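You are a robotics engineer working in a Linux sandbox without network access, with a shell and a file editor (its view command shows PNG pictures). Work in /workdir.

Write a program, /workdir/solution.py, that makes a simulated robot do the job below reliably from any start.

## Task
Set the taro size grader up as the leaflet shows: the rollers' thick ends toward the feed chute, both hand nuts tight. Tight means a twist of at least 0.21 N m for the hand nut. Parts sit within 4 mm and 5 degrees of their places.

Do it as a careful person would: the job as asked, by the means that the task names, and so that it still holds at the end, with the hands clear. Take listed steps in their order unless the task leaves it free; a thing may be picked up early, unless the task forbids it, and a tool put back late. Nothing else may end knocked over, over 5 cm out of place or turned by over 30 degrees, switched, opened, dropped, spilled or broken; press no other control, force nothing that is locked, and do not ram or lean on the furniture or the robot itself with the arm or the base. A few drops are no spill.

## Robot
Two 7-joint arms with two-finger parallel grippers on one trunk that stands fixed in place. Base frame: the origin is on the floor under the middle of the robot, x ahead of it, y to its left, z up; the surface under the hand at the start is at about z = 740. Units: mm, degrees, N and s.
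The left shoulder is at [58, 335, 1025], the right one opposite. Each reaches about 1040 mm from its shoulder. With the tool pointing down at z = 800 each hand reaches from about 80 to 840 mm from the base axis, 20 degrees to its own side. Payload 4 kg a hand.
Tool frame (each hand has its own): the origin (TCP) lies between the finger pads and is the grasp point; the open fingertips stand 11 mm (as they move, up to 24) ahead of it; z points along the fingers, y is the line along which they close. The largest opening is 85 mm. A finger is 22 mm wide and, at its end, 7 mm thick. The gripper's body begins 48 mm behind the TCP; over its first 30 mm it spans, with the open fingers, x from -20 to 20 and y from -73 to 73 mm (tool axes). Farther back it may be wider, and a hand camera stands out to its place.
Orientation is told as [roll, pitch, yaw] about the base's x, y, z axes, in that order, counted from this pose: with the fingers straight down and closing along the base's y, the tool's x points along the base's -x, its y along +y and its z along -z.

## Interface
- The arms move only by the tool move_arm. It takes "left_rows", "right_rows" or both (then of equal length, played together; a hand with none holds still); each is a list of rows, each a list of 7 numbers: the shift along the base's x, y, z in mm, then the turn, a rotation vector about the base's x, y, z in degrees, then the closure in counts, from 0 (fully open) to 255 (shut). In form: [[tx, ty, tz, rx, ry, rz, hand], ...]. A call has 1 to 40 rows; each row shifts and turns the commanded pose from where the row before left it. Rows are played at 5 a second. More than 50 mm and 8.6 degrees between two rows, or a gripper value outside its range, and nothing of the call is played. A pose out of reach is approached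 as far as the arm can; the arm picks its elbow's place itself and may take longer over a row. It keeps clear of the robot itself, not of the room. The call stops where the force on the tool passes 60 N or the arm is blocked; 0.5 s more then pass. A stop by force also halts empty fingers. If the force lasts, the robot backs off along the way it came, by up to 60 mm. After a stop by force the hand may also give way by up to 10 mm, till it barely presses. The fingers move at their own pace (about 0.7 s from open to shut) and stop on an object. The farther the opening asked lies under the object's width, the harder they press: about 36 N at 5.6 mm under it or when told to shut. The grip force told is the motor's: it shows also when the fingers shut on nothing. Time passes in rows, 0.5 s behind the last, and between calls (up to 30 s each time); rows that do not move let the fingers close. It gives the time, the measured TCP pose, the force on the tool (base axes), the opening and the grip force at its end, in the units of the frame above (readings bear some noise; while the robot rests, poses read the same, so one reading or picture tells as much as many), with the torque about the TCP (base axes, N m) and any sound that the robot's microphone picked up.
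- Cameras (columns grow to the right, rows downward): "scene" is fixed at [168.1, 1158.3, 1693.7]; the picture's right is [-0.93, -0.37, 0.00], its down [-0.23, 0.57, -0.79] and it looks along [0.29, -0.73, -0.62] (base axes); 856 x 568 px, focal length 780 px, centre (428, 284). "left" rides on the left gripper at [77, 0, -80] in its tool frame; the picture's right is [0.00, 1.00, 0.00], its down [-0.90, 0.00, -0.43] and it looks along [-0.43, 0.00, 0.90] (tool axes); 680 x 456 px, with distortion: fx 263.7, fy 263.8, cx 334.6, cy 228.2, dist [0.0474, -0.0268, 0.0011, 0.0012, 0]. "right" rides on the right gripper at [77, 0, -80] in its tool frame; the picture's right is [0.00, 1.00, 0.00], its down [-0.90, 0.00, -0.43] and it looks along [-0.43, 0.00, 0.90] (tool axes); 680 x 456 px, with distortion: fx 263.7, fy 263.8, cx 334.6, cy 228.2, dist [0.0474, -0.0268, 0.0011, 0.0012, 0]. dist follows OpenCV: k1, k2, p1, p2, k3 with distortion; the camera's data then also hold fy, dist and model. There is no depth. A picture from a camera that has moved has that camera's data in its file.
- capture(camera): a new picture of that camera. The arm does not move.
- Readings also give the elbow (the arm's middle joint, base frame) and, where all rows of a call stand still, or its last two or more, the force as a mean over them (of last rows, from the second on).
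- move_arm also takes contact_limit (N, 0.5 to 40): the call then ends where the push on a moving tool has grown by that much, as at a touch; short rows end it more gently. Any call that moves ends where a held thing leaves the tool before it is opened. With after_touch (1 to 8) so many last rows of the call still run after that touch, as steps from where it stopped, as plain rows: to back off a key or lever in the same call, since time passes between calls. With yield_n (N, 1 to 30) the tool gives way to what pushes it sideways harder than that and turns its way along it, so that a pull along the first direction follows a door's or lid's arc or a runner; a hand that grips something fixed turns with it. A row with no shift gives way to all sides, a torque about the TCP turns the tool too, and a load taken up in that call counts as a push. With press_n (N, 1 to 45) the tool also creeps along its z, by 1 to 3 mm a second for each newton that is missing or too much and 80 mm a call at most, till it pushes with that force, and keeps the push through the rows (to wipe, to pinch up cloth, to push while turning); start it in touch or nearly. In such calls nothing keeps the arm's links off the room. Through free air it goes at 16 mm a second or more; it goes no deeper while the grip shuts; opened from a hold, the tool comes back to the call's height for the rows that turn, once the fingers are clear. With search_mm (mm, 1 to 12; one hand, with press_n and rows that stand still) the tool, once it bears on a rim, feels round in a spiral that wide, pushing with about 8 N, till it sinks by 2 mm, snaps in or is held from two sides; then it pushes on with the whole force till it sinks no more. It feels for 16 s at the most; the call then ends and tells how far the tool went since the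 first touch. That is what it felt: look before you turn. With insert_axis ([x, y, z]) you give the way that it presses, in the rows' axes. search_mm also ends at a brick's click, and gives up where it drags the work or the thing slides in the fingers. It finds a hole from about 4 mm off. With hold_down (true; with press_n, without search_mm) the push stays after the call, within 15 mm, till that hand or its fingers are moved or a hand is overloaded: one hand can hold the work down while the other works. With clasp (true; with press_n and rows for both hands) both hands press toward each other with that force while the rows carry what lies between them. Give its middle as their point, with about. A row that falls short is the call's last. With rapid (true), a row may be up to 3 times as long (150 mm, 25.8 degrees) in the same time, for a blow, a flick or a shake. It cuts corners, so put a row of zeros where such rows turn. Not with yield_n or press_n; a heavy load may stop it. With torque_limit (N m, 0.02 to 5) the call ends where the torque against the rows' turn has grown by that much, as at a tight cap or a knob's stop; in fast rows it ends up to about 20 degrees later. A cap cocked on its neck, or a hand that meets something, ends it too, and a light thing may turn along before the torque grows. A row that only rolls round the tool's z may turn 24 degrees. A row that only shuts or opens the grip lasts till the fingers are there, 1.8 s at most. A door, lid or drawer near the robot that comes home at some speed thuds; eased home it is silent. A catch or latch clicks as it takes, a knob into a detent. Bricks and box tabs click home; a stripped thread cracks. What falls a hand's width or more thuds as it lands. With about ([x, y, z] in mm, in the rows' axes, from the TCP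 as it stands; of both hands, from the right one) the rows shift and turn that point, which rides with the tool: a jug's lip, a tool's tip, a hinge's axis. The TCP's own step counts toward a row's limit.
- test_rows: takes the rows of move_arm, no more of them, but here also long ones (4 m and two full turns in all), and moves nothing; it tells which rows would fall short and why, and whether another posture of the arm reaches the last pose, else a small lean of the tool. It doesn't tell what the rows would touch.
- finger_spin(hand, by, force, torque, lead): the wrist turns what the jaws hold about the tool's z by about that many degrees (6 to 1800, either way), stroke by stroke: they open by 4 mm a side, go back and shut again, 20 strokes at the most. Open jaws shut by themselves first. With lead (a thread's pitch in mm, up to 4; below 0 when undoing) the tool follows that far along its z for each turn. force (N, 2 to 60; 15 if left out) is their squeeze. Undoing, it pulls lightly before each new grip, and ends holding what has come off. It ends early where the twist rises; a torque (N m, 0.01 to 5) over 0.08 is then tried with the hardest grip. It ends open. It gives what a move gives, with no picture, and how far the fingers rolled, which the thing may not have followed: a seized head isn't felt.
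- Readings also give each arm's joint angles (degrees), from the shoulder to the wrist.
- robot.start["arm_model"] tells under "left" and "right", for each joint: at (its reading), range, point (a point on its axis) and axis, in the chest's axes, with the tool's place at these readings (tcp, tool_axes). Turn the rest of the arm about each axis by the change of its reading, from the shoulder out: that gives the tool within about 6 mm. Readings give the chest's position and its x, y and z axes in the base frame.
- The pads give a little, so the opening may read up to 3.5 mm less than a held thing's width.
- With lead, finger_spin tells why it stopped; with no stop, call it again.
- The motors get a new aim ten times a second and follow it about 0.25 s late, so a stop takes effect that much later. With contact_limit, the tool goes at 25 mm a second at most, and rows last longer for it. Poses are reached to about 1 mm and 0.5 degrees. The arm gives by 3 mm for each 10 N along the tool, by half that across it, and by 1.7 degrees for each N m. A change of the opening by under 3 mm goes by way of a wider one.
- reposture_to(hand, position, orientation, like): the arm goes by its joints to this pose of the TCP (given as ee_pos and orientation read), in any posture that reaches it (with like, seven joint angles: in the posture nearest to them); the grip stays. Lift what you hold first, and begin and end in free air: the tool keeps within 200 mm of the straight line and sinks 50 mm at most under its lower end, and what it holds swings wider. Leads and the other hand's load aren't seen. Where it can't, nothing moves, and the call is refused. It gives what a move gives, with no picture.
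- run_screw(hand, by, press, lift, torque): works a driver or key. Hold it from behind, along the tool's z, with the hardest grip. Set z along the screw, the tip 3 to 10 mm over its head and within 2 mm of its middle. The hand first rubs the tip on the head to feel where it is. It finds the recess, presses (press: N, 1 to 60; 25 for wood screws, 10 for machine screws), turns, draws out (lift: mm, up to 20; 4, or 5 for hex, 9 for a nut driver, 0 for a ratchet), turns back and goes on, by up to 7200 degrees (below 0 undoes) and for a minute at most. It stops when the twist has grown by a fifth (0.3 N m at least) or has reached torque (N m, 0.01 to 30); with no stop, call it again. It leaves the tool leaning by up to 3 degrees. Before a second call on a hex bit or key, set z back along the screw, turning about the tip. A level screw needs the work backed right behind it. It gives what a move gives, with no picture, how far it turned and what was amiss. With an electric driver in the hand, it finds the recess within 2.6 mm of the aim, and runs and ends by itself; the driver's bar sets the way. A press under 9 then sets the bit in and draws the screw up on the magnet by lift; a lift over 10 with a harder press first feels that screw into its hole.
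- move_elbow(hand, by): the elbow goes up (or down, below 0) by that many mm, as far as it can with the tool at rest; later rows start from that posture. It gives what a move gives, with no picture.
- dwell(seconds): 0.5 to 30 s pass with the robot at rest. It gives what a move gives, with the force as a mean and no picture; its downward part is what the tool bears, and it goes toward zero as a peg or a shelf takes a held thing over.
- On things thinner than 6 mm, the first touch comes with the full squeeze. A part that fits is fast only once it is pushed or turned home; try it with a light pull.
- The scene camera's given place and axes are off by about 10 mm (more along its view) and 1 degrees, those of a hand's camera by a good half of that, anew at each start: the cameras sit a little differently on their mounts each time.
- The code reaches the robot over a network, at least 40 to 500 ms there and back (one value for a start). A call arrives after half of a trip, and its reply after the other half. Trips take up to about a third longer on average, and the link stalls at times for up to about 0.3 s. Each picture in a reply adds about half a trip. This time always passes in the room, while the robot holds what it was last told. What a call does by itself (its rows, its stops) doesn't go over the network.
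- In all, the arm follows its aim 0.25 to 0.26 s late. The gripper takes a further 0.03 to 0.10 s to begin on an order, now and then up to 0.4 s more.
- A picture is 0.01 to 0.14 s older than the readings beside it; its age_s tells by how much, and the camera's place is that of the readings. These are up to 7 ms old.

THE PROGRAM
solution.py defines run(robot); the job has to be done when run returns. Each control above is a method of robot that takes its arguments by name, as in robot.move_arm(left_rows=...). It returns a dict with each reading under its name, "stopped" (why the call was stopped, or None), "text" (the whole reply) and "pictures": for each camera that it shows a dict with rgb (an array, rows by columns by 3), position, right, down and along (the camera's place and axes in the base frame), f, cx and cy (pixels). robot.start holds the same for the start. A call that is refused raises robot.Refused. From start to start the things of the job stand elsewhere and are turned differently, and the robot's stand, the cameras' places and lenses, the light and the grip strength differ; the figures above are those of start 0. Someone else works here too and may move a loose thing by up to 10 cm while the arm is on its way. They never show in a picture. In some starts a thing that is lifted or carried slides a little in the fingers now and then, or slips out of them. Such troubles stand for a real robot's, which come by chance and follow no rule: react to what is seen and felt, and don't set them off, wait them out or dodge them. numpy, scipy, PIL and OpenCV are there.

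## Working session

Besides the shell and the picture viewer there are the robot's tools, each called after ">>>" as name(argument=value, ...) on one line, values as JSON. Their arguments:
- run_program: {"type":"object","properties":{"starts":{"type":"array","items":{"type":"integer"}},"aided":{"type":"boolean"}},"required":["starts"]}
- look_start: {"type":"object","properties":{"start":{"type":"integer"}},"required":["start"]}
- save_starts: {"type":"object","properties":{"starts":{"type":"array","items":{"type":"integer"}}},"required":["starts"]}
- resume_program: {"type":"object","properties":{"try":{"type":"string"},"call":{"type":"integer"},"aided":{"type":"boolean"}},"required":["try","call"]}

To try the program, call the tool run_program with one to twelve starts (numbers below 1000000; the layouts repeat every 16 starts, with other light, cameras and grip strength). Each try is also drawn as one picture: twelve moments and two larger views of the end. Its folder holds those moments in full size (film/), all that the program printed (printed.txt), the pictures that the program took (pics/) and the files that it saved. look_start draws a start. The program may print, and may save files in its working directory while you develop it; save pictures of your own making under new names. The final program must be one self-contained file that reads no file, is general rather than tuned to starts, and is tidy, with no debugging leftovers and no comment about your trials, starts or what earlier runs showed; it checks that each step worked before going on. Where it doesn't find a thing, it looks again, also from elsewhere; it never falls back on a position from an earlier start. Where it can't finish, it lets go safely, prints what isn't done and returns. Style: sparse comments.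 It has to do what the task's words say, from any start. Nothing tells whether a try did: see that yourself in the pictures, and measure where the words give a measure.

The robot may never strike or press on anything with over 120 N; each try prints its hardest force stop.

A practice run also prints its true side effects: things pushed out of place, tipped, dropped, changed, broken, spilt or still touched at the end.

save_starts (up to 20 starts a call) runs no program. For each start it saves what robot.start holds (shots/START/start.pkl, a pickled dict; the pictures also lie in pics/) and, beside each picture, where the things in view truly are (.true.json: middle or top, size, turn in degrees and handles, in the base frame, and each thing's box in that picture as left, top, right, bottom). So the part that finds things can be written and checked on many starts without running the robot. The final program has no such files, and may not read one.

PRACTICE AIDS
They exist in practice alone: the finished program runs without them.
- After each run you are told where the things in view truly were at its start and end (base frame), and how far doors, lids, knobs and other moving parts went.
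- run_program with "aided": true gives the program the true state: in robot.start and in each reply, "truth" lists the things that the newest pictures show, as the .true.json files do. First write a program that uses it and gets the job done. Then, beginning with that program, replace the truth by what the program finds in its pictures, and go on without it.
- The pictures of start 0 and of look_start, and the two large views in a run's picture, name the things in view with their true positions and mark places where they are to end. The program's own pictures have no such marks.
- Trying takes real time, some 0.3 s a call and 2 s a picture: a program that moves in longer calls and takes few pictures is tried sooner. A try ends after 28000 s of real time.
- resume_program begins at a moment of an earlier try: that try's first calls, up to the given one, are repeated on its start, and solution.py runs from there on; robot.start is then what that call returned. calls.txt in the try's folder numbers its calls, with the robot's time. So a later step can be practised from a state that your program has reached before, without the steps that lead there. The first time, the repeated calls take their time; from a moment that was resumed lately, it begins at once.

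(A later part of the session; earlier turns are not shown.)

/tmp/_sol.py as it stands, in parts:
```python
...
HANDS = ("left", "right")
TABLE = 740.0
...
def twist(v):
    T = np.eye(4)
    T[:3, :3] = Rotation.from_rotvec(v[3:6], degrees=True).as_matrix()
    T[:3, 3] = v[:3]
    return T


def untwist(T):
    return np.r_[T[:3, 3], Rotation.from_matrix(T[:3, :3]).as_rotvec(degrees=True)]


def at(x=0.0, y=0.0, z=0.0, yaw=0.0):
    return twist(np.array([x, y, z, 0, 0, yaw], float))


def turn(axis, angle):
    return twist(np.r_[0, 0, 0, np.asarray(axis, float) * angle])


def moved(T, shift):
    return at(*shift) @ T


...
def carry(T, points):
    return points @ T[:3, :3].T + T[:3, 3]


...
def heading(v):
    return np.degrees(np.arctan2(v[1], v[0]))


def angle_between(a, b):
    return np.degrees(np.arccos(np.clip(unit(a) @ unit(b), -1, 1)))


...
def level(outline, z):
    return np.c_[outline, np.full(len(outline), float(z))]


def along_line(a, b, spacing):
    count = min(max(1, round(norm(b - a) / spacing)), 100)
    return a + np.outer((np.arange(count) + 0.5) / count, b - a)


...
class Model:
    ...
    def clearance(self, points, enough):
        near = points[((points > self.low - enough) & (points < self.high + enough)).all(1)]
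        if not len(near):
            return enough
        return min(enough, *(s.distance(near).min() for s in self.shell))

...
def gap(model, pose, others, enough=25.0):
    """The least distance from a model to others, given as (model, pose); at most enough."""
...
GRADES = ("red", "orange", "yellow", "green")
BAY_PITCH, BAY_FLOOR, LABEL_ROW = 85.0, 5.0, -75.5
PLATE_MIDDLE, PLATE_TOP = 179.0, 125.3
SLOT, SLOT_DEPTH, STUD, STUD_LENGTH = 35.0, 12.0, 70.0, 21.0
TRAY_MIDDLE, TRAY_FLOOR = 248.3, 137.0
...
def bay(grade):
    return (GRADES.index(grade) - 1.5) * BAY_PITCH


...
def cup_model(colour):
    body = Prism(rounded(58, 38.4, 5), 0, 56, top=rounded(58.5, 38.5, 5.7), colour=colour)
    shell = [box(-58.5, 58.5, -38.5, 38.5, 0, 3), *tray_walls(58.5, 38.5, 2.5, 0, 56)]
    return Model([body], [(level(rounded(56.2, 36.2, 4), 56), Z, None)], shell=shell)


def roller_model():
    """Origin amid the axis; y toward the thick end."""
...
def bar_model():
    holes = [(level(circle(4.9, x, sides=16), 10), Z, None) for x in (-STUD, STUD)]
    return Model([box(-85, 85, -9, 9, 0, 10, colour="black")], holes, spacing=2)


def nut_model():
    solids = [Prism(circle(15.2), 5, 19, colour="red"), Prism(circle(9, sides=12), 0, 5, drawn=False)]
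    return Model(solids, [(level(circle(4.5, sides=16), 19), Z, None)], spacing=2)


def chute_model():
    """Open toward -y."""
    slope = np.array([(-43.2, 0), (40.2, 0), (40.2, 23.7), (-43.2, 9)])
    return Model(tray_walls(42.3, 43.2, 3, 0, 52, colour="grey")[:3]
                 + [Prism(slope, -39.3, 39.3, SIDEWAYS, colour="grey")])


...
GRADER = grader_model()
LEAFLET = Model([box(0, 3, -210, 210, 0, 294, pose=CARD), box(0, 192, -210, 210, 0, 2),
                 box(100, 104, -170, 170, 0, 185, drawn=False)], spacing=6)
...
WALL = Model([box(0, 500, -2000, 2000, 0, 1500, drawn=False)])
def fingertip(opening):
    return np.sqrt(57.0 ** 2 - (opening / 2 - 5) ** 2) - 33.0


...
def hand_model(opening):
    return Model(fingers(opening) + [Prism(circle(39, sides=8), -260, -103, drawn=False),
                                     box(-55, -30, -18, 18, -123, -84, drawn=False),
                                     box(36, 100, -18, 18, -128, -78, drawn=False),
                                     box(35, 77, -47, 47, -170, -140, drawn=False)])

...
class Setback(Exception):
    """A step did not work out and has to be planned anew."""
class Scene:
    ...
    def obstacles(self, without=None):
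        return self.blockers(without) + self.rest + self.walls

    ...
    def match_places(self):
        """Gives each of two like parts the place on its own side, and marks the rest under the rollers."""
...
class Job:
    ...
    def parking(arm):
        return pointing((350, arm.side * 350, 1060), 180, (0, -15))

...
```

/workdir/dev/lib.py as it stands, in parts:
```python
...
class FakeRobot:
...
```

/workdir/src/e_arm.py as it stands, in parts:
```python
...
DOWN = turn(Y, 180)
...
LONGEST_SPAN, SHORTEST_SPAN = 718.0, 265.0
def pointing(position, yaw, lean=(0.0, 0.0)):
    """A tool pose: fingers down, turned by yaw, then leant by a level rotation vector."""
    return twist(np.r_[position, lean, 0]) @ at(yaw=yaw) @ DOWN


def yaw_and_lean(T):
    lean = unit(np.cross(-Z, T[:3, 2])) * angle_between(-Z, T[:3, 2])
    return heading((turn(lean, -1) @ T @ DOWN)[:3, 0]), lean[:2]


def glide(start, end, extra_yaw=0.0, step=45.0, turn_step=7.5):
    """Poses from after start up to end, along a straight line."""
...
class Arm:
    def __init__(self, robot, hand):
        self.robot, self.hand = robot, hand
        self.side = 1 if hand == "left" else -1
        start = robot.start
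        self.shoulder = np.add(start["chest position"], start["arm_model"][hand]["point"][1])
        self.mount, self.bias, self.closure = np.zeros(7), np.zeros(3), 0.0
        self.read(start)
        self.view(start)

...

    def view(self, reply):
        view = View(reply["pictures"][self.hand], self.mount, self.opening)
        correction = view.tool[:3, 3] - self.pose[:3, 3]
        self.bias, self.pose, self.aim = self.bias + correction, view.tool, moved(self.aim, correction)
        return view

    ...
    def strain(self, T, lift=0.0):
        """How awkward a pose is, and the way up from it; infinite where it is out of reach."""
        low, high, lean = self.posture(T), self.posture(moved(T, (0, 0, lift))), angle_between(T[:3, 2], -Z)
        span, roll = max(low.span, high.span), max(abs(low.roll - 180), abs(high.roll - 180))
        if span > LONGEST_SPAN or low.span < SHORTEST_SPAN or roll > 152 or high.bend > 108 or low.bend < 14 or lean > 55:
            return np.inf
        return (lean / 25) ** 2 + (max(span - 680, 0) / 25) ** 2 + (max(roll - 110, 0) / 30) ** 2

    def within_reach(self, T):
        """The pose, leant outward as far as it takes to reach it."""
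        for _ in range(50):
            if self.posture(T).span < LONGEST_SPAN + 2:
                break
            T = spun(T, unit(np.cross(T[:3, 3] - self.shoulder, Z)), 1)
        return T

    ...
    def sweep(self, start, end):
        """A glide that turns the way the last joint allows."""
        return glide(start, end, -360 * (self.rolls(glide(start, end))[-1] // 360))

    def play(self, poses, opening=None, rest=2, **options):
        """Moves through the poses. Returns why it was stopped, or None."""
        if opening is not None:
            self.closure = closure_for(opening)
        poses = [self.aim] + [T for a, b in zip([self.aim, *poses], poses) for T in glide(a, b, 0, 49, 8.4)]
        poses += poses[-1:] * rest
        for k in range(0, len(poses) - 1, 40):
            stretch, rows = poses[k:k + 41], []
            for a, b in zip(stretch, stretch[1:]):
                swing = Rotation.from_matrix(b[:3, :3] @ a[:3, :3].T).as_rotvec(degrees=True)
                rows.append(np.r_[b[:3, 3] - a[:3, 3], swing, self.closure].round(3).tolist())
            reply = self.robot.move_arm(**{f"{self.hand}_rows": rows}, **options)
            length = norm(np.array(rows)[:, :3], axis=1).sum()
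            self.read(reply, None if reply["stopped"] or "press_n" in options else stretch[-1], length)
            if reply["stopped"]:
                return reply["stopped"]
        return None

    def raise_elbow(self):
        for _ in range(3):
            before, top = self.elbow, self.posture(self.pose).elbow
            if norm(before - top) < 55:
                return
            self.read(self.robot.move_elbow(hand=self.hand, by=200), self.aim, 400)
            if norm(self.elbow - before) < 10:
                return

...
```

View /tmp/a.png

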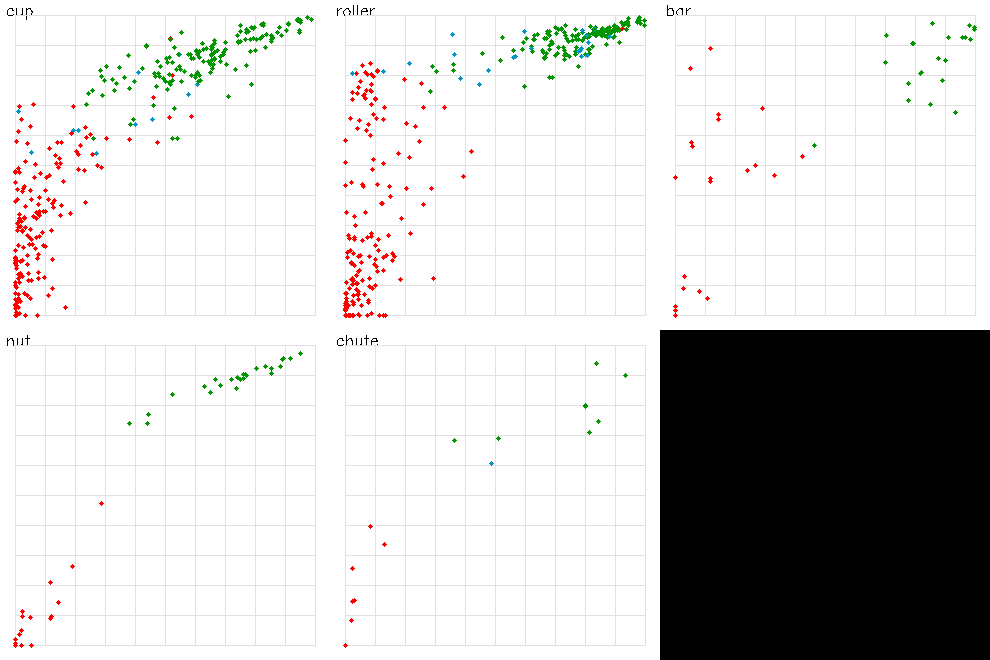

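```bash
cd /workdir && python3 - <<'EOF'
s=open('src/e_arm.py').read()
a=s.index('        self.mount, self.bias'); b=s.index('    def view(self')
s=s[:a]+'''        self.mount, self.bias, self.closure, self.doubt = np.zeros(7), np.zeros(3), 0.0, 0.0
        self.read(start)
        self.view(start)

    def read(self, reply, aim=None, length=0.0):
        """Takes in the readings, and weighs them against the aim: a long move lands less exactly than a short one."""
        value = lambda name: np.array(reply[f"{self.hand}_{name}"], float)
        self.pose = at(*value("ee_pos") + self.bias)
        self.pose[:3, :3] = Rotation.from_euler("xyz", value("orientation"), degrees=True).as_matrix() @ DOWN[:3, :3]
        self.opening, self.force, self.elbow = float(value("grip_width")), value("ft_force"), value("elbow")
        self.roll = 180 - self.side * value("joint angles")[6]
        miss = None if aim is None else untwist(inv(self.pose) @ aim)
        if miss is None or norm(miss) > 4 + 0.03 * length:
            self.aim, self.doubt = self.pose, 0.6
        elif length > 0:
            scatter, self.doubt = (0.35 + 0.012 * length) ** 2, self.doubt + 0.03 + (0.001 * length) ** 2
            kept = scatter / (scatter + self.doubt)
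            self.aim, self.doubt = self.pose @ twist(miss * kept), self.doubt * kept
        return reply

'''+s[b:]
s=s.replace('''            length = norm(np.array(rows)[:, :3], axis=1).sum()
            self.read(reply, None if reply["stopped"] or "press_n" in options else stretch[-1], length)
''','''            length = norm(np.array(rows)[:, :6], axis=1).sum()
            self.read(reply, None if reply["stopped"] or "press_n" in options else stretch[-1], length)
''')
s=s.replace('''    def raise_elbow(self):''','''    def feel(self, goal, step=5.0, limit=6.0):
        """Goes straight to the goal, slowly, and stops at a touch."""
        return self.play(glide(self.aim, goal, step=step, turn_step=1.5), contact_limit=limit)

    def settle(self, goal, tolerance, reach=30.0):
        """Nudges the hand until all within this reach of it is over its place."""
        for _ in range(8):
            miss = untwist(self.pose @ inv(goal) @ at(*goal[:3, 3])) - np.r_[goal[:3, 3], 0, 0, 0]
            if norm(miss[:2]) + reach * np.radians(abs(miss[5])) < tolerance and norm(miss[2:5]) < 1.5:
                break
            stopped = self.play([moved(goal, (0, 0, 0.2 * (norm(self.aim - goal) < 0.15)))], contact_limit=6)
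            if stopped:
                return stopped
        return None

    def press(self, force, height, **options):
        """Creeps straight down with a light push, until it meets something or is well below this height."""
        while self.pose[2, 3] > height - 2.5:
            before = self.pose[2, 3]
            rows = int(np.clip(4 + 3.6 * (before - height + 1) / force, 6, 40))
            stopped = self.play([], rest=rows, press_n=force, insert_axis=[0, 0, -1], **options)
            if stopped or before - self.pose[2, 3] < 0.17 * force * (rows - 3):
                return stopped
        return None

    def raise_elbow(self):''')
open('src/e_arm.py','w').write(s)
EOF
cat > src/f_parts.py <<'EOF'


# ---------------------------------------------------------------- how the parts are held and where they belong

Grasp = namedtuple("Grasp", "tool width opening cost")
# alike: turns that leave it looking the same; mistaken: poses easily taken for the right one;
# entry: its height over its seat when it could first touch; play: how exactly it has to be aimed.
Kind = namedtuple("Kind", "name model grasps alike rests mistaken entry play")
TILTS = np.arange(-45, 46, 7.5)
SAME = np.eye(4)
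QUARTERS = [turn(Z, a) for a in (0, 90, 180, 270)]


def grasps_at(point, closing, width, inset, cost=0.0, tilts=TILTS, gaps=(10, 5), lowest=-np.inf):
    """Grasps with the point this far behind the fingertips, which close along the given heading."""
    found = []
    for flip, tilt, spare in itertools.product((0, 180), tilts, gaps):
        tool = pointing(point, closing - 90 + flip) @ turn(Y, tilt) @ at(z=inset - fingertip(width))
        tips = carry(tool, np.array([(x, 0, fingertip(width)) for x in (-10, 10)]))
        tool = moved(tool, (0, 0, max(lowest - tips[:, 2].min(), 0)))
        found.append(Grasp(tool, width, round(width + 2 * spare), cost + (tilt / 60) ** 2))
    return found


def cup_kind(colour):
    grasps = [g for along in (0, -14, 14)
              for g in grasps_at((-57.3, along, 44), 0, 2.5, 12, abs(along) / 30)
              + grasps_at((57.3, along, 44), 0, 2.5, 12, 0.5 + abs(along) / 30)
              + grasps_at((2 * along, -37.3, 44), 90, 2.5, 12, abs(along) / 30)
              + grasps_at((2 * along, 37.3, 44), 90, 2.5, 12, abs(along) / 30)]
    return Kind(f"{colour} cup", cup_model(colour), grasps, QUARTERS[::2], [SAME], QUARTERS[:2], 7, 0.9)


CUPS = [cup_kind(grade) for grade in GRADES]
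ROLLER = Kind("roller", roller_model(),
              [g._replace(tool=turn(Y, a) @ g.tool) for g in grasps_at((0, 48, 0), 0, 32, 12, tilts=(0,)) for a in TILTS],
              [turn(Y, a) for a in np.arange(-60, 61, 7.5)], [at(z=30.5)], [SAME, at(y=-20), at(y=20)], 12, 0.6)
BAR = Kind("keeper bar", bar_model(),
           [g for x, cost in ((-STUD, 0), (0, 1), (STUD, 3))
            for g in grasps_at((x, 0, 0), 90, 18, 0, cost, TILTS[2:-2], (8, 5), 2)],
           QUARTERS[::2], [SAME], [SAME, at(x=-18), at(x=18)], STUD_LENGTH, 0.5)
NUT = Kind("hand nut", nut_model(),
           [g for a in range(0, 180, 30) for g in grasps_at((0, 0, 13), a, 31, 5, 0, TILTS[::2], (8, 5), 2.5)],
           [turn(Z, a) for a in range(0, 360, 15)], [SAME], [SAME], STUD_LENGTH - 10, 0.4)
CHUTE = Kind("feed chute", chute_model(),
             grasps_at((0, 41.7, 42), 90, 3, 10, 0.3, lowest=28)
             + [g for side in (-1, 1) for y in (5, -15) for g in grasps_at((side * 40.8, y, 41), 0, 3, 11, lowest=24)],
             [SAME], [SAME], QUARTERS, 7, 0.8)

# The leaflet's steps: the kind of part, and its place in the grader's frame.
STEPS = [
    [(kind, at(0, bay(grade), BAY_FLOOR + 1)) for kind, grade in zip(CUPS, GRADES)],
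    [(ROLLER, at(x, 0, PLATE_TOP - SLOT_DEPTH + 5)) for x in (SLOT, -SLOT)],
    [(BAR, at(0, y, PLATE_TOP)) for y in (PLATE_MIDDLE, -PLATE_MIDDLE)],
    [(NUT, at(-STUD, y, PLATE_TOP + 10)) for y in (PLATE_MIDDLE, -PLATE_MIDDLE)],
    [(CHUTE, at(0, TRAY_MIDDLE, TRAY_FLOOR))],
]


class Part:
    def __init__(self, kind, goal):
        self.kind, self.model, self.goal = kind, kind.model, goal
        self.pose, self.fitted = None, False

    def shift_to(self, pose):
        """How far a point of it would move, at most."""
        return norm(carry(self.pose, self.model.corners) - carry(pose, self.model.corners), axis=1).max()
EOF
cat > src/h_plan.py <<'EOF'


# ---------------------------------------------------------------- planning

Move = namedtuple("Move", "arm grasp source target")
ABOVE_LOOSE_THINGS = TABLE + 64
OPEN_AIR = 12.0


def cheapest(options, extra):
    """The option with the least cost, of (cost, option) pairs whose extra cost is dear to work out."""
    best = (np.inf, None)
    for cost, option in sorted(options, key=lambda pair: pair[0]):
        if cost >= best[0]:
            break
        best = min(best, (cost + extra(option), option), key=lambda pair: pair[0])
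    return best


def let_go_opening(grasp):
    return round(grasp.width + 7)


class Hand:
    """A gripper, with the load (model, pose in the tool's frame) that it may hold, among obstacles."""

    def __init__(self, arm, obstacles, opening, load=None):
        self.arm, self.obstacles = arm, obstacles
        self.bodies = [(hand_model(round(opening)), SAME)] + ([load] if load else [])

    def bottom(self, T):
        return min(carry(T @ grip, model.corners)[:, 2].min() for model, grip in self.bodies)

    def room(self, T, enough=OPEN_AIR):
        posture = self.arm.posture(T)
        links = np.vstack([along_line(posture.elbow, posture.wrist, 30), along_line(posture.wrist, T[:3, 3], 30)[:3]])
        for model, pose in self.obstacles:
            enough = min(enough, model.clearance(carry(inv(pose), links), 120) - 55)
        for model, grip in self.bodies:
            enough = gap(model, T @ grip, self.obstacles, enough)
        return enough

    def way_out(self, T, direction, least=30):
        """The first pose on a straight line from T that is in the open."""
        for distance in np.arange(least, 240, 10):
            out = self.arm.within_reach(moved(T, direction * distance))
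            if self.bottom(out) > ABOVE_LOOSE_THINGS and self.room(out) >= OPEN_AIR:
                return out
        return None

    def crowding(self, T, out, least):
        """What it costs to go from T to out; infinite with less room than least."""
        room = OPEN_AIR
        for pose in [T] + glide(T, out, step=16)[:-1]:
            room = self.room(pose, room)
            if room < least:
                return np.inf
        return ((OPEN_AIR - room) / 6) ** 2

    def route(self, goal):
        """A path that clears everything, and carries a load no higher than it must."""
        options = [self.path(goal, bow) for bow in ((0, 100, 200) if len(self.bodies) > 1 else (0,))]
        options = list(filter(None, options))
        for bow in (100, 200, 300, -80):
            options = options or list(filter(None, [self.path(goal, bow)]))
        if not options:
            raise Setback("no clear way for the hand")
        return min(options, key=lambda path: sum(self.bottom(T) - TABLE - 30 for T in path))

    def path(self, goal, bow):
        """A glide that swings toward the robot by bow and rises over what is in the way."""
        arm, start = self.arm, self.arm.aim
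        margin = min(self.room(start), self.room(goal)) - 1
        line = [start] + arm.sweep(start, goal)
        share = np.linspace(0, 1, len(line))
        line = [moved(T, -X * bow * np.sin(np.pi * s)) for T, s in zip(line, share)]
        line = [start] + [T for a, b in zip(line, line[1:]) for T in glide(a, b, step=30)]

        def raised(T, z):
            return arm.within_reach(moved(T, (0, 0, z - T[2, 3])))

        def clear(T):
            return arm.posture(T).span > SHORTEST_SPAN - 10 and self.room(T) >= margin

        heights = []
        for k, T in enumerate(line):
            z = T[2, 3] + ABOVE_LOOSE_THINGS - self.bottom(T)
            heights.append(max(z, T[2, 3]) if len(self.bodies) == 1 or k in (0, len(line) - 1) else z)
        heights = np.array(heights)
        while heights.max() < TABLE + 460:
            profile = np.minimum(np.maximum.accumulate(heights), np.maximum.accumulate(heights[::-1])[::-1])
            steps = np.cumsum([0] + [norm((a - b)[:2, 3]) + 4 for a, b in zip(line, line[1:])])
            profile = (profile - 1.5 * abs(steps[:, None] - steps)).max(1)
            poses = [raised(T, z) for T, z in zip(line, profile)]
            blocked = [k for k, T in enumerate(poses) if not clear(T) or not clear(glide(poses[max(k - 1, 0)], T, step=16)[0])]
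            if not blocked:
                path = [T for a, b in zip([start] + poses, poses + [goal]) for T in glide(a, b, step=36)]
                return path if all(clear(T) for T in path) else None
            for k in blocked:
                heights[k] = profile[k] + 15
                while heights[k] < TABLE + 460 and not clear(raised(line[k], heights[k])):
                    heights[k] += 15
                heights[max(k - 1, 0)] = max(heights[max(k - 1, 0)], heights[k] - 20)
        return None


class Planner:
    """Chooses arm and grasp for one part, and a place to change them if no single one will do."""

    def __init__(self, scene, arms, part, obstacles=None):
        self.scene, self.arms, self.part = scene, arms, part
        self.obstacles = scene.obstacles(part) if obstacles is None else obstacles
        self.known = {}

    def crowding(self, arm, grasp, pose, taking):
        opening, tool = grasp.opening if taking else let_go_opening(grasp), pose @ grasp.tool
        key = (arm.hand, opening, taking, (tool.round(1) + 0.0).tobytes())
        if key not in self.known:
            self.known[key] = np.inf
            empty = Hand(arm, self.obstacles + [(self.part.model, pose)] * taking, opening)
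            shut = Hand(arm, self.obstacles, grasp.width)
            loaded = Hand(arm, self.obstacles, grasp.width, (self.part.model, inv(grasp.tool)))
            least = 2.5 if taking else 1.5
            if min(empty.bottom(tool), shut.bottom(tool)) > TABLE + 0.8 and empty.room(tool) >= least:
                back, up = empty.way_out(tool, -tool[:3, 2]), loaded.way_out(tool, Z)
                if back is not None and up is not None and arm.strain(up) < np.inf:
                    self.known[key] = (empty.crowding(tool, back, least) + shut.crowding(moved(tool, 4 * Z), up, 1) / 4
                                       + (angle_between(up[:3, 2], tool[:3, 2]) / 2) ** 2)
        return self.known[key]

    def sources(self, arm, grasp):
        """The ways in which the arm can reach the part with this grasp."""
        poses = [self.part.pose @ alike for alike in self.part.kind.alike]
        options = [(arm.strain(pose @ grasp.tool, 50), pose) for pose in poses if (pose @ grasp.tool)[2, 2] < -0.55]
        return [option for option in options if option[0] < np.inf]

    def seatings(self):
        upright = [g for g in self.part.kind.grasps if self.part.kind is not NUT or g.tool[2, 2] < -0.999]
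        options = [(grasp.cost + arm.strain(self.part.goal @ grasp.tool, 30), Move(arm, grasp, None, self.part.goal))
                   for arm in self.arms for grasp in upright]
        return [option for option in options if option[0] < np.inf]

    def direct(self):
        options = [(cost + more, move._replace(source=pose)) for cost, move in self.seatings()
                   for more, pose in self.sources(move.arm, move.grasp)]

        def extra(move):
            cost = self.crowding(move.arm, move.grasp, move.target, False)
            return cost if cost == np.inf else cost + self.crowding(move.arm, move.grasp, move.source, True)

        return cheapest(options, extra)

    def best_few(self, options, taking, count):
        found = []
        for cost, move in sorted(options, key=lambda pair: pair[0]):
            if len(found) >= count and cost > found[count - 1][0]:
                break
            tool = move.source @ move.grasp.tool if taking else move.target @ move.grasp.tool
            if not any(move.arm is other.arm and norm(tool - same) < 0.01 for _, other, same in found):
                cost += self.crowding(move.arm, move.grasp, move.source if taking else move.target, taking)
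                if cost < np.inf:
                    found = sorted(found + [(cost, move, tool)], key=lambda entry: entry[0])
        return [entry[:2] for entry in found[:count]]

    def takings(self, count=5):
        return [pair for arm in self.arms for pair in self.best_few(
            [(grasp.cost + cost, Move(arm, grasp, pose, None)) for grasp in self.part.kind.grasps
             for cost, pose in self.sources(arm, grasp)], True, count)]

    def free_places(self):
        """Bare spots on the bench in front of the robot, the handiest first."""
        scene, model = self.scene, self.part.model
        spots = level(np.mgrid[280:640:35, -420:460:35].reshape(2, -1).T, TABLE)
        local = carry(inv(scene.grader), spots)[:, :2]
        border = model.radius + 30
        spots = spots[((local > scene.limits[0] + border) & (local < scene.limits[1] - border)).all(1)]
        detour = norm(spots - self.part.pose[:3, 3], axis=1) + 1.5 * norm(spots - self.part.goal[:3, 3], axis=1)
        narrow = min(model.high[:2] - model.low[:2]) / 2 + 30
        return [(cost / 400, spot) for cost, spot in sorted(zip(detour, spots.tolist()))
                if min(m.clearance(carry(inv(T), np.array([spot]) + 8 * Z), narrow) for m, T in self.obstacles) >= narrow]

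    def place_between(self, firsts, lasts, rest):
        """The best of the first moves to a bare spot from which one of the last grasps can take the part."""
        def strained(moves, pose):
            return min(((cost + m.arm.strain(pose @ m.grasp.tool, 50), m._replace(target=pose)) for cost, m in moves),
                       key=lambda pair: pair[0], default=(0.0, None))

        def extra(moves):
            first, last = moves
            if gap(self.part.model, first.target, self.obstacles, 30) < 30:
                return np.inf
            return (self.crowding(first.arm, first.grasp, first.target, False)
                    + (self.crowding(last.arm, last.grasp, last.target, True) if last else 0))

        best, tried = (np.inf, None), 0
        for cost, spot in self.free_places():
            options = []
            for pose in (at(*spot, yaw) @ rest for yaw in range(0, 360, 30)):
                first = strained(firsts, pose)
                last = min((strained(lasts, pose @ alike) for alike in self.part.kind.alike[::3]), key=lambda pair: pair[0])
                options.append((cost + first[0] + last[0], (first[1], last[1])))
            found = cheapest([option for option in options if option[0] < best[0]], extra)
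            if found[0] < best[0]:
                best = (found[0], found[1][0])
            tried += best[1] is not None
            if tried > 12:
                break
        return best

    def staged(self):
        firsts, lasts = self.takings(), self.best_few(self.seatings(), False, 8)
        return self.place_between(firsts, lasts, self.part.kind.rests[0]) if firsts and lasts else (np.inf, None)
EOF
cat > dev/tplan.py <<'EOF'
import time,sys
exec(open('dev/lib.py').read())
S=pickle.load(open('/tmp/scenes.pkl','rb'))
def make(run):
    G,Lf,lim,poses=S[run]
    sc=Scene(G); sc.sights=[(GRADER,G),(LEAFLET,Lf)]; sc.limits=lim
    sc.walls=[(WALL,G@at(x=lim[1,0])),(WALL,G@at(y=lim[0,1],yaw=-90))]
    for p,T in zip(sc.parts,poses): p.pose=T
    sc.match_places()
    rb=FakeRobot(run); arms=[Arm(rb,h) for h in HANDS]
    for a in arms: teleport(a,Job.parking(a))
    return sc,arms
def teleport(a,T): a.pose=a.aim=T; a.roll=a.posture(T).roll
def fmt(T):
    y,l=yaw_and_lean(T); return '(%d,%d,%d y%d l%d,%d)'%(*T[:3,3],y,*l)
def simulate(sc,part,move):
    a,g=move.arm,move.grasp; tool=move.source@g.tool; t3=move.target@g.tool
    try:
        e=Hand(a,sc.obstacles(),g.opening); back=e.way_out(tool,-tool[:3,2]); r1=e.route(back)
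        l=Hand(a,sc.obstacles(part),g.width,(part.model,inv(g.tool))); teleport(a,l.way_out(tool,Z))
        up=l.way_out(t3,Z); r2=l.route(up); part.pose=move.target
        teleport(a,Hand(a,sc.obstacles(),let_go_opening(g)).way_out(t3,-t3[:3,2]))
        b=[l.bottom(T)-TABLE for T in r2]
        return 'routes %d/%d z %d mean %d up %d'%(len(r1),len(r2),max(b),np.mean(b),up[2,3]-t3[2,3])
    except Setback as e: part.pose=move.target; return 'ROUTE FAIL '+str(e)
if __name__=='__main__':
  for run in S:
    if len(sys.argv)>1 and run.split('start')[1] not in sys.argv[1:]: continue
    sc,arms=make(run); print(run)
    for part in sc.parts:
        for _ in range(3):
            t=time.time(); pl=Planner(sc,arms,part); cost,move=pl.direct(); seat=move is not None; t1=time.time()-t
            if not seat: cost,move=pl.staged()
            t2=time.time()-t
            if move is None: print('  ',part.kind.name,'NO PLAN',part.pose[:3,3]); part.pose=part.goal; break
            msg=simulate(sc,part,move)
            print('  ',part.kind.name.split()[-1],move.arm.hand,'seat' if seat else 'STAGE','%.1f'%cost,fmt(move.source@move.grasp.tool),'->',fmt(move.target@move.grasp.tool),move.grasp.opening,msg,'cpu %.1f %.1f %.1f'%(t1,t2,time.time()-t),flush=True)
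            if seat: break
EOF
export OMP_NUM_THREADS=1 OPENBLAS_NUM_THREADS=1; time (timeout 550 python3 dev/tplan.py 2 3 5 7 > /tmp/p1.txt 2>&1 &  timeout 550 python3 dev/tplan.py 10 14 15 17 > /tmp/p2.txt 2>&1; wait); head -15 /tmp/p1.txt; cat /tmp/p1.txt /tmp/p2.txt | awk '/runs/ || /FAIL/ || /STAGE/ || /NO PLAN/ || /Error/ || /line/ || ($4+0>5) || ($NF>12)' | tail -n +3
```

```text
runs/007_start2
   cup right seat 0.4 (341,-162,795 y-72 l7,2) -> (692,-64,801 y179 l0,-7) 22 routes 17/18 z 181 mean 119 up 160 cpu 1.8 1.8 5.0
   cup right seat 0.3 (752,-246,795 y-172 l0,-7) -> (637,-18,801 y-90 l7,0) 22 routes 14/18 z 159 mean 125 up 70 cpu 1.3 1.3 4.9
   cup right seat 0.5 (483,-326,795 y175 l0,-7) -> (637,66,801 y-90 l7,0) 22 routes 18/30 z 98 mean 74 up 70 cpu 1.2 1.2 5.3
   cup right seat 2.0 (575,-218,794 y-108 l21,-7) -> (637,148,800 y-90 l22,0) 22 routes 19/21 z 165 mean 156 up 160 cpu 1.3 1.3 4.2
   roller left seat 0.6 (556,93,781 y89 l0,0) -> (726,73,868 y89 l0,-14) 52 routes 28/15 z 175 mean 131 up 50 cpu 1.0 1.0 3.3
   roller left seat 0.2 (484,93,781 y89 l0,0) -> (659,73,869 y89 l0,0) 52 routes 14/13 z 175 mean 121 up 50 cpu 0.8 0.8 2.9
   bar left seat 2.8 (484,405,765 y-175 l0,0) -> (624,204,891 y179 l0,0) 34 routes 16/18 z 180 mean 128 up 40 cpu 0.8 0.8 3.6
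   bar right seat 2.8 (413,3,765 y-68 l0,0) -> (624,-153,891 y179 l0,0) 34 routes 14/19 z 180 mean 119 up 40 cpu 2.4 2.4 5.4
   nut left seat 0.5 (432,426,771 y177 l0,0) -> (624,204,906 y179 l0,0) 47 routes 16/17 z 180 mean 99 up 30 cpu 2.2 2.2 3.7
   nut left STAGE 2.8 (568,338,771 y-140 l0,0) -> (455,35,771 y60 l0,0) 47 routes 9/24 z 70 mean 70 up 70 cpu 0.1 12.7 13.7
   nut right seat 0.5 (455,35,771 y120 l0,0) -> (624,-153,906 y179 l0,0) 47 routes 18/17 z 180 mean 98 up 30 cpu 1.8 1.8 3.1
   chute left seat 1.9 (817,407,792 y-139 l14,-17) -> (654,253,929 y-90 l22,0) 23 routes 28/16 z 181 mean 148 up 30 cpu 0.3 0.3 3.0
runs/007_start3
   cup right seat 0.4 (381,-202,795 y-99 l7,-1) -> (692,-65,801 y-179 l0,-7) 22 routes 13/20 z 181 mean 113 up 160 cpu 1.3 1.3 4.5
runs/007_start3
   bar left STAGE 5.3 (442,351,765 y168 l0,0) -> (499,-174,765 y149 l0,0) 34 routes 14/26 z 70 mean 69 up 70 cpu 0.4 4.4 6.7
   nut left STAGE 6.5 (868,252,768 y139 l-19,-22) -> (590,412,768 y-120 l25,-15) 47 routes 31/19 z 157 mean 115 up 70 cpu 0.3 13.6 19.1
runs/007_start5
   cup right STAGE 3.3 (721,-246,795 y80 l0,0) -> (492,-228,795 y120 l0,0) 22 routes 28/20 z 70 mean 70 up 70 cpu 6.2 13.9 16.3
   nut left STAGE 2.6 (613,342,770 y-78 l-14,-2) -> (557,319,770 y-59 l-12,-7) 47 routes 18/5 z 70 mean 69 up 70 cpu 0.9 25.3 26.4
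runs/007_start7
   bar left STAGE 5.5 (481,300,766 y141 l4,5) -> (560,-101,766 y-90 l-7,0) 34 routes 14/23 z 70 mean 69 up 70 cpu 0.1 4.0 6.5
   nut left STAGE 2.7 (666,264,770 y-85 l-14,-1) -> (557,205,770 y60 l12,-7) 47 routes 22/31 z 70 mean 68 up 70 cpu 0.8 20.8 25.0
runs/007_start10
   bar left STAGE 6.6 (749,392,765 y-95 l0,0) -> (420,-245,765 y0 l0,0) 34 routes 15/44 z 70 mean 69 up 70 cpu 0.1 3.5 8.1
   nut left STAGE 4.4 (652,259,770 y-91 l-14,0) -> (555,-107,770 y29 l7,-12) 47 routes 15/36 z 159 mean 78 up 70 cpu 0.2 13.4 18.3
runs/007_start14
   hand nut NO PLAN [788.82 118.47 740.  ]
runs/007_start15
   chute left STAGE 3.2 (816,250,795 y165 l-3,-14) -> (592,332,795 y119 l-12,-7) 23 routes 16/16 z 69 mean 69 up 70 cpu 0.3 4.1 6.0
runs/007_start17
   nut left STAGE 5.6 (863,378,768 y-178 l0,-29) -> (622,389,768 y149 l-15,-25) 47 routes 17/14 z 114 mean 82 up 70 cpu 0.3 14.7 16.7
   nut left STAGE 4.2 (769,370,770 y-52 l-11,-9) -> (455,30,770 y89 l14,0) 47 routes 21/32 z 159 mean 96 up 70 cpu 0.2 19.4 25.6
real	5m16.523s
user	9m34.853s
sys	0m0.776s
```

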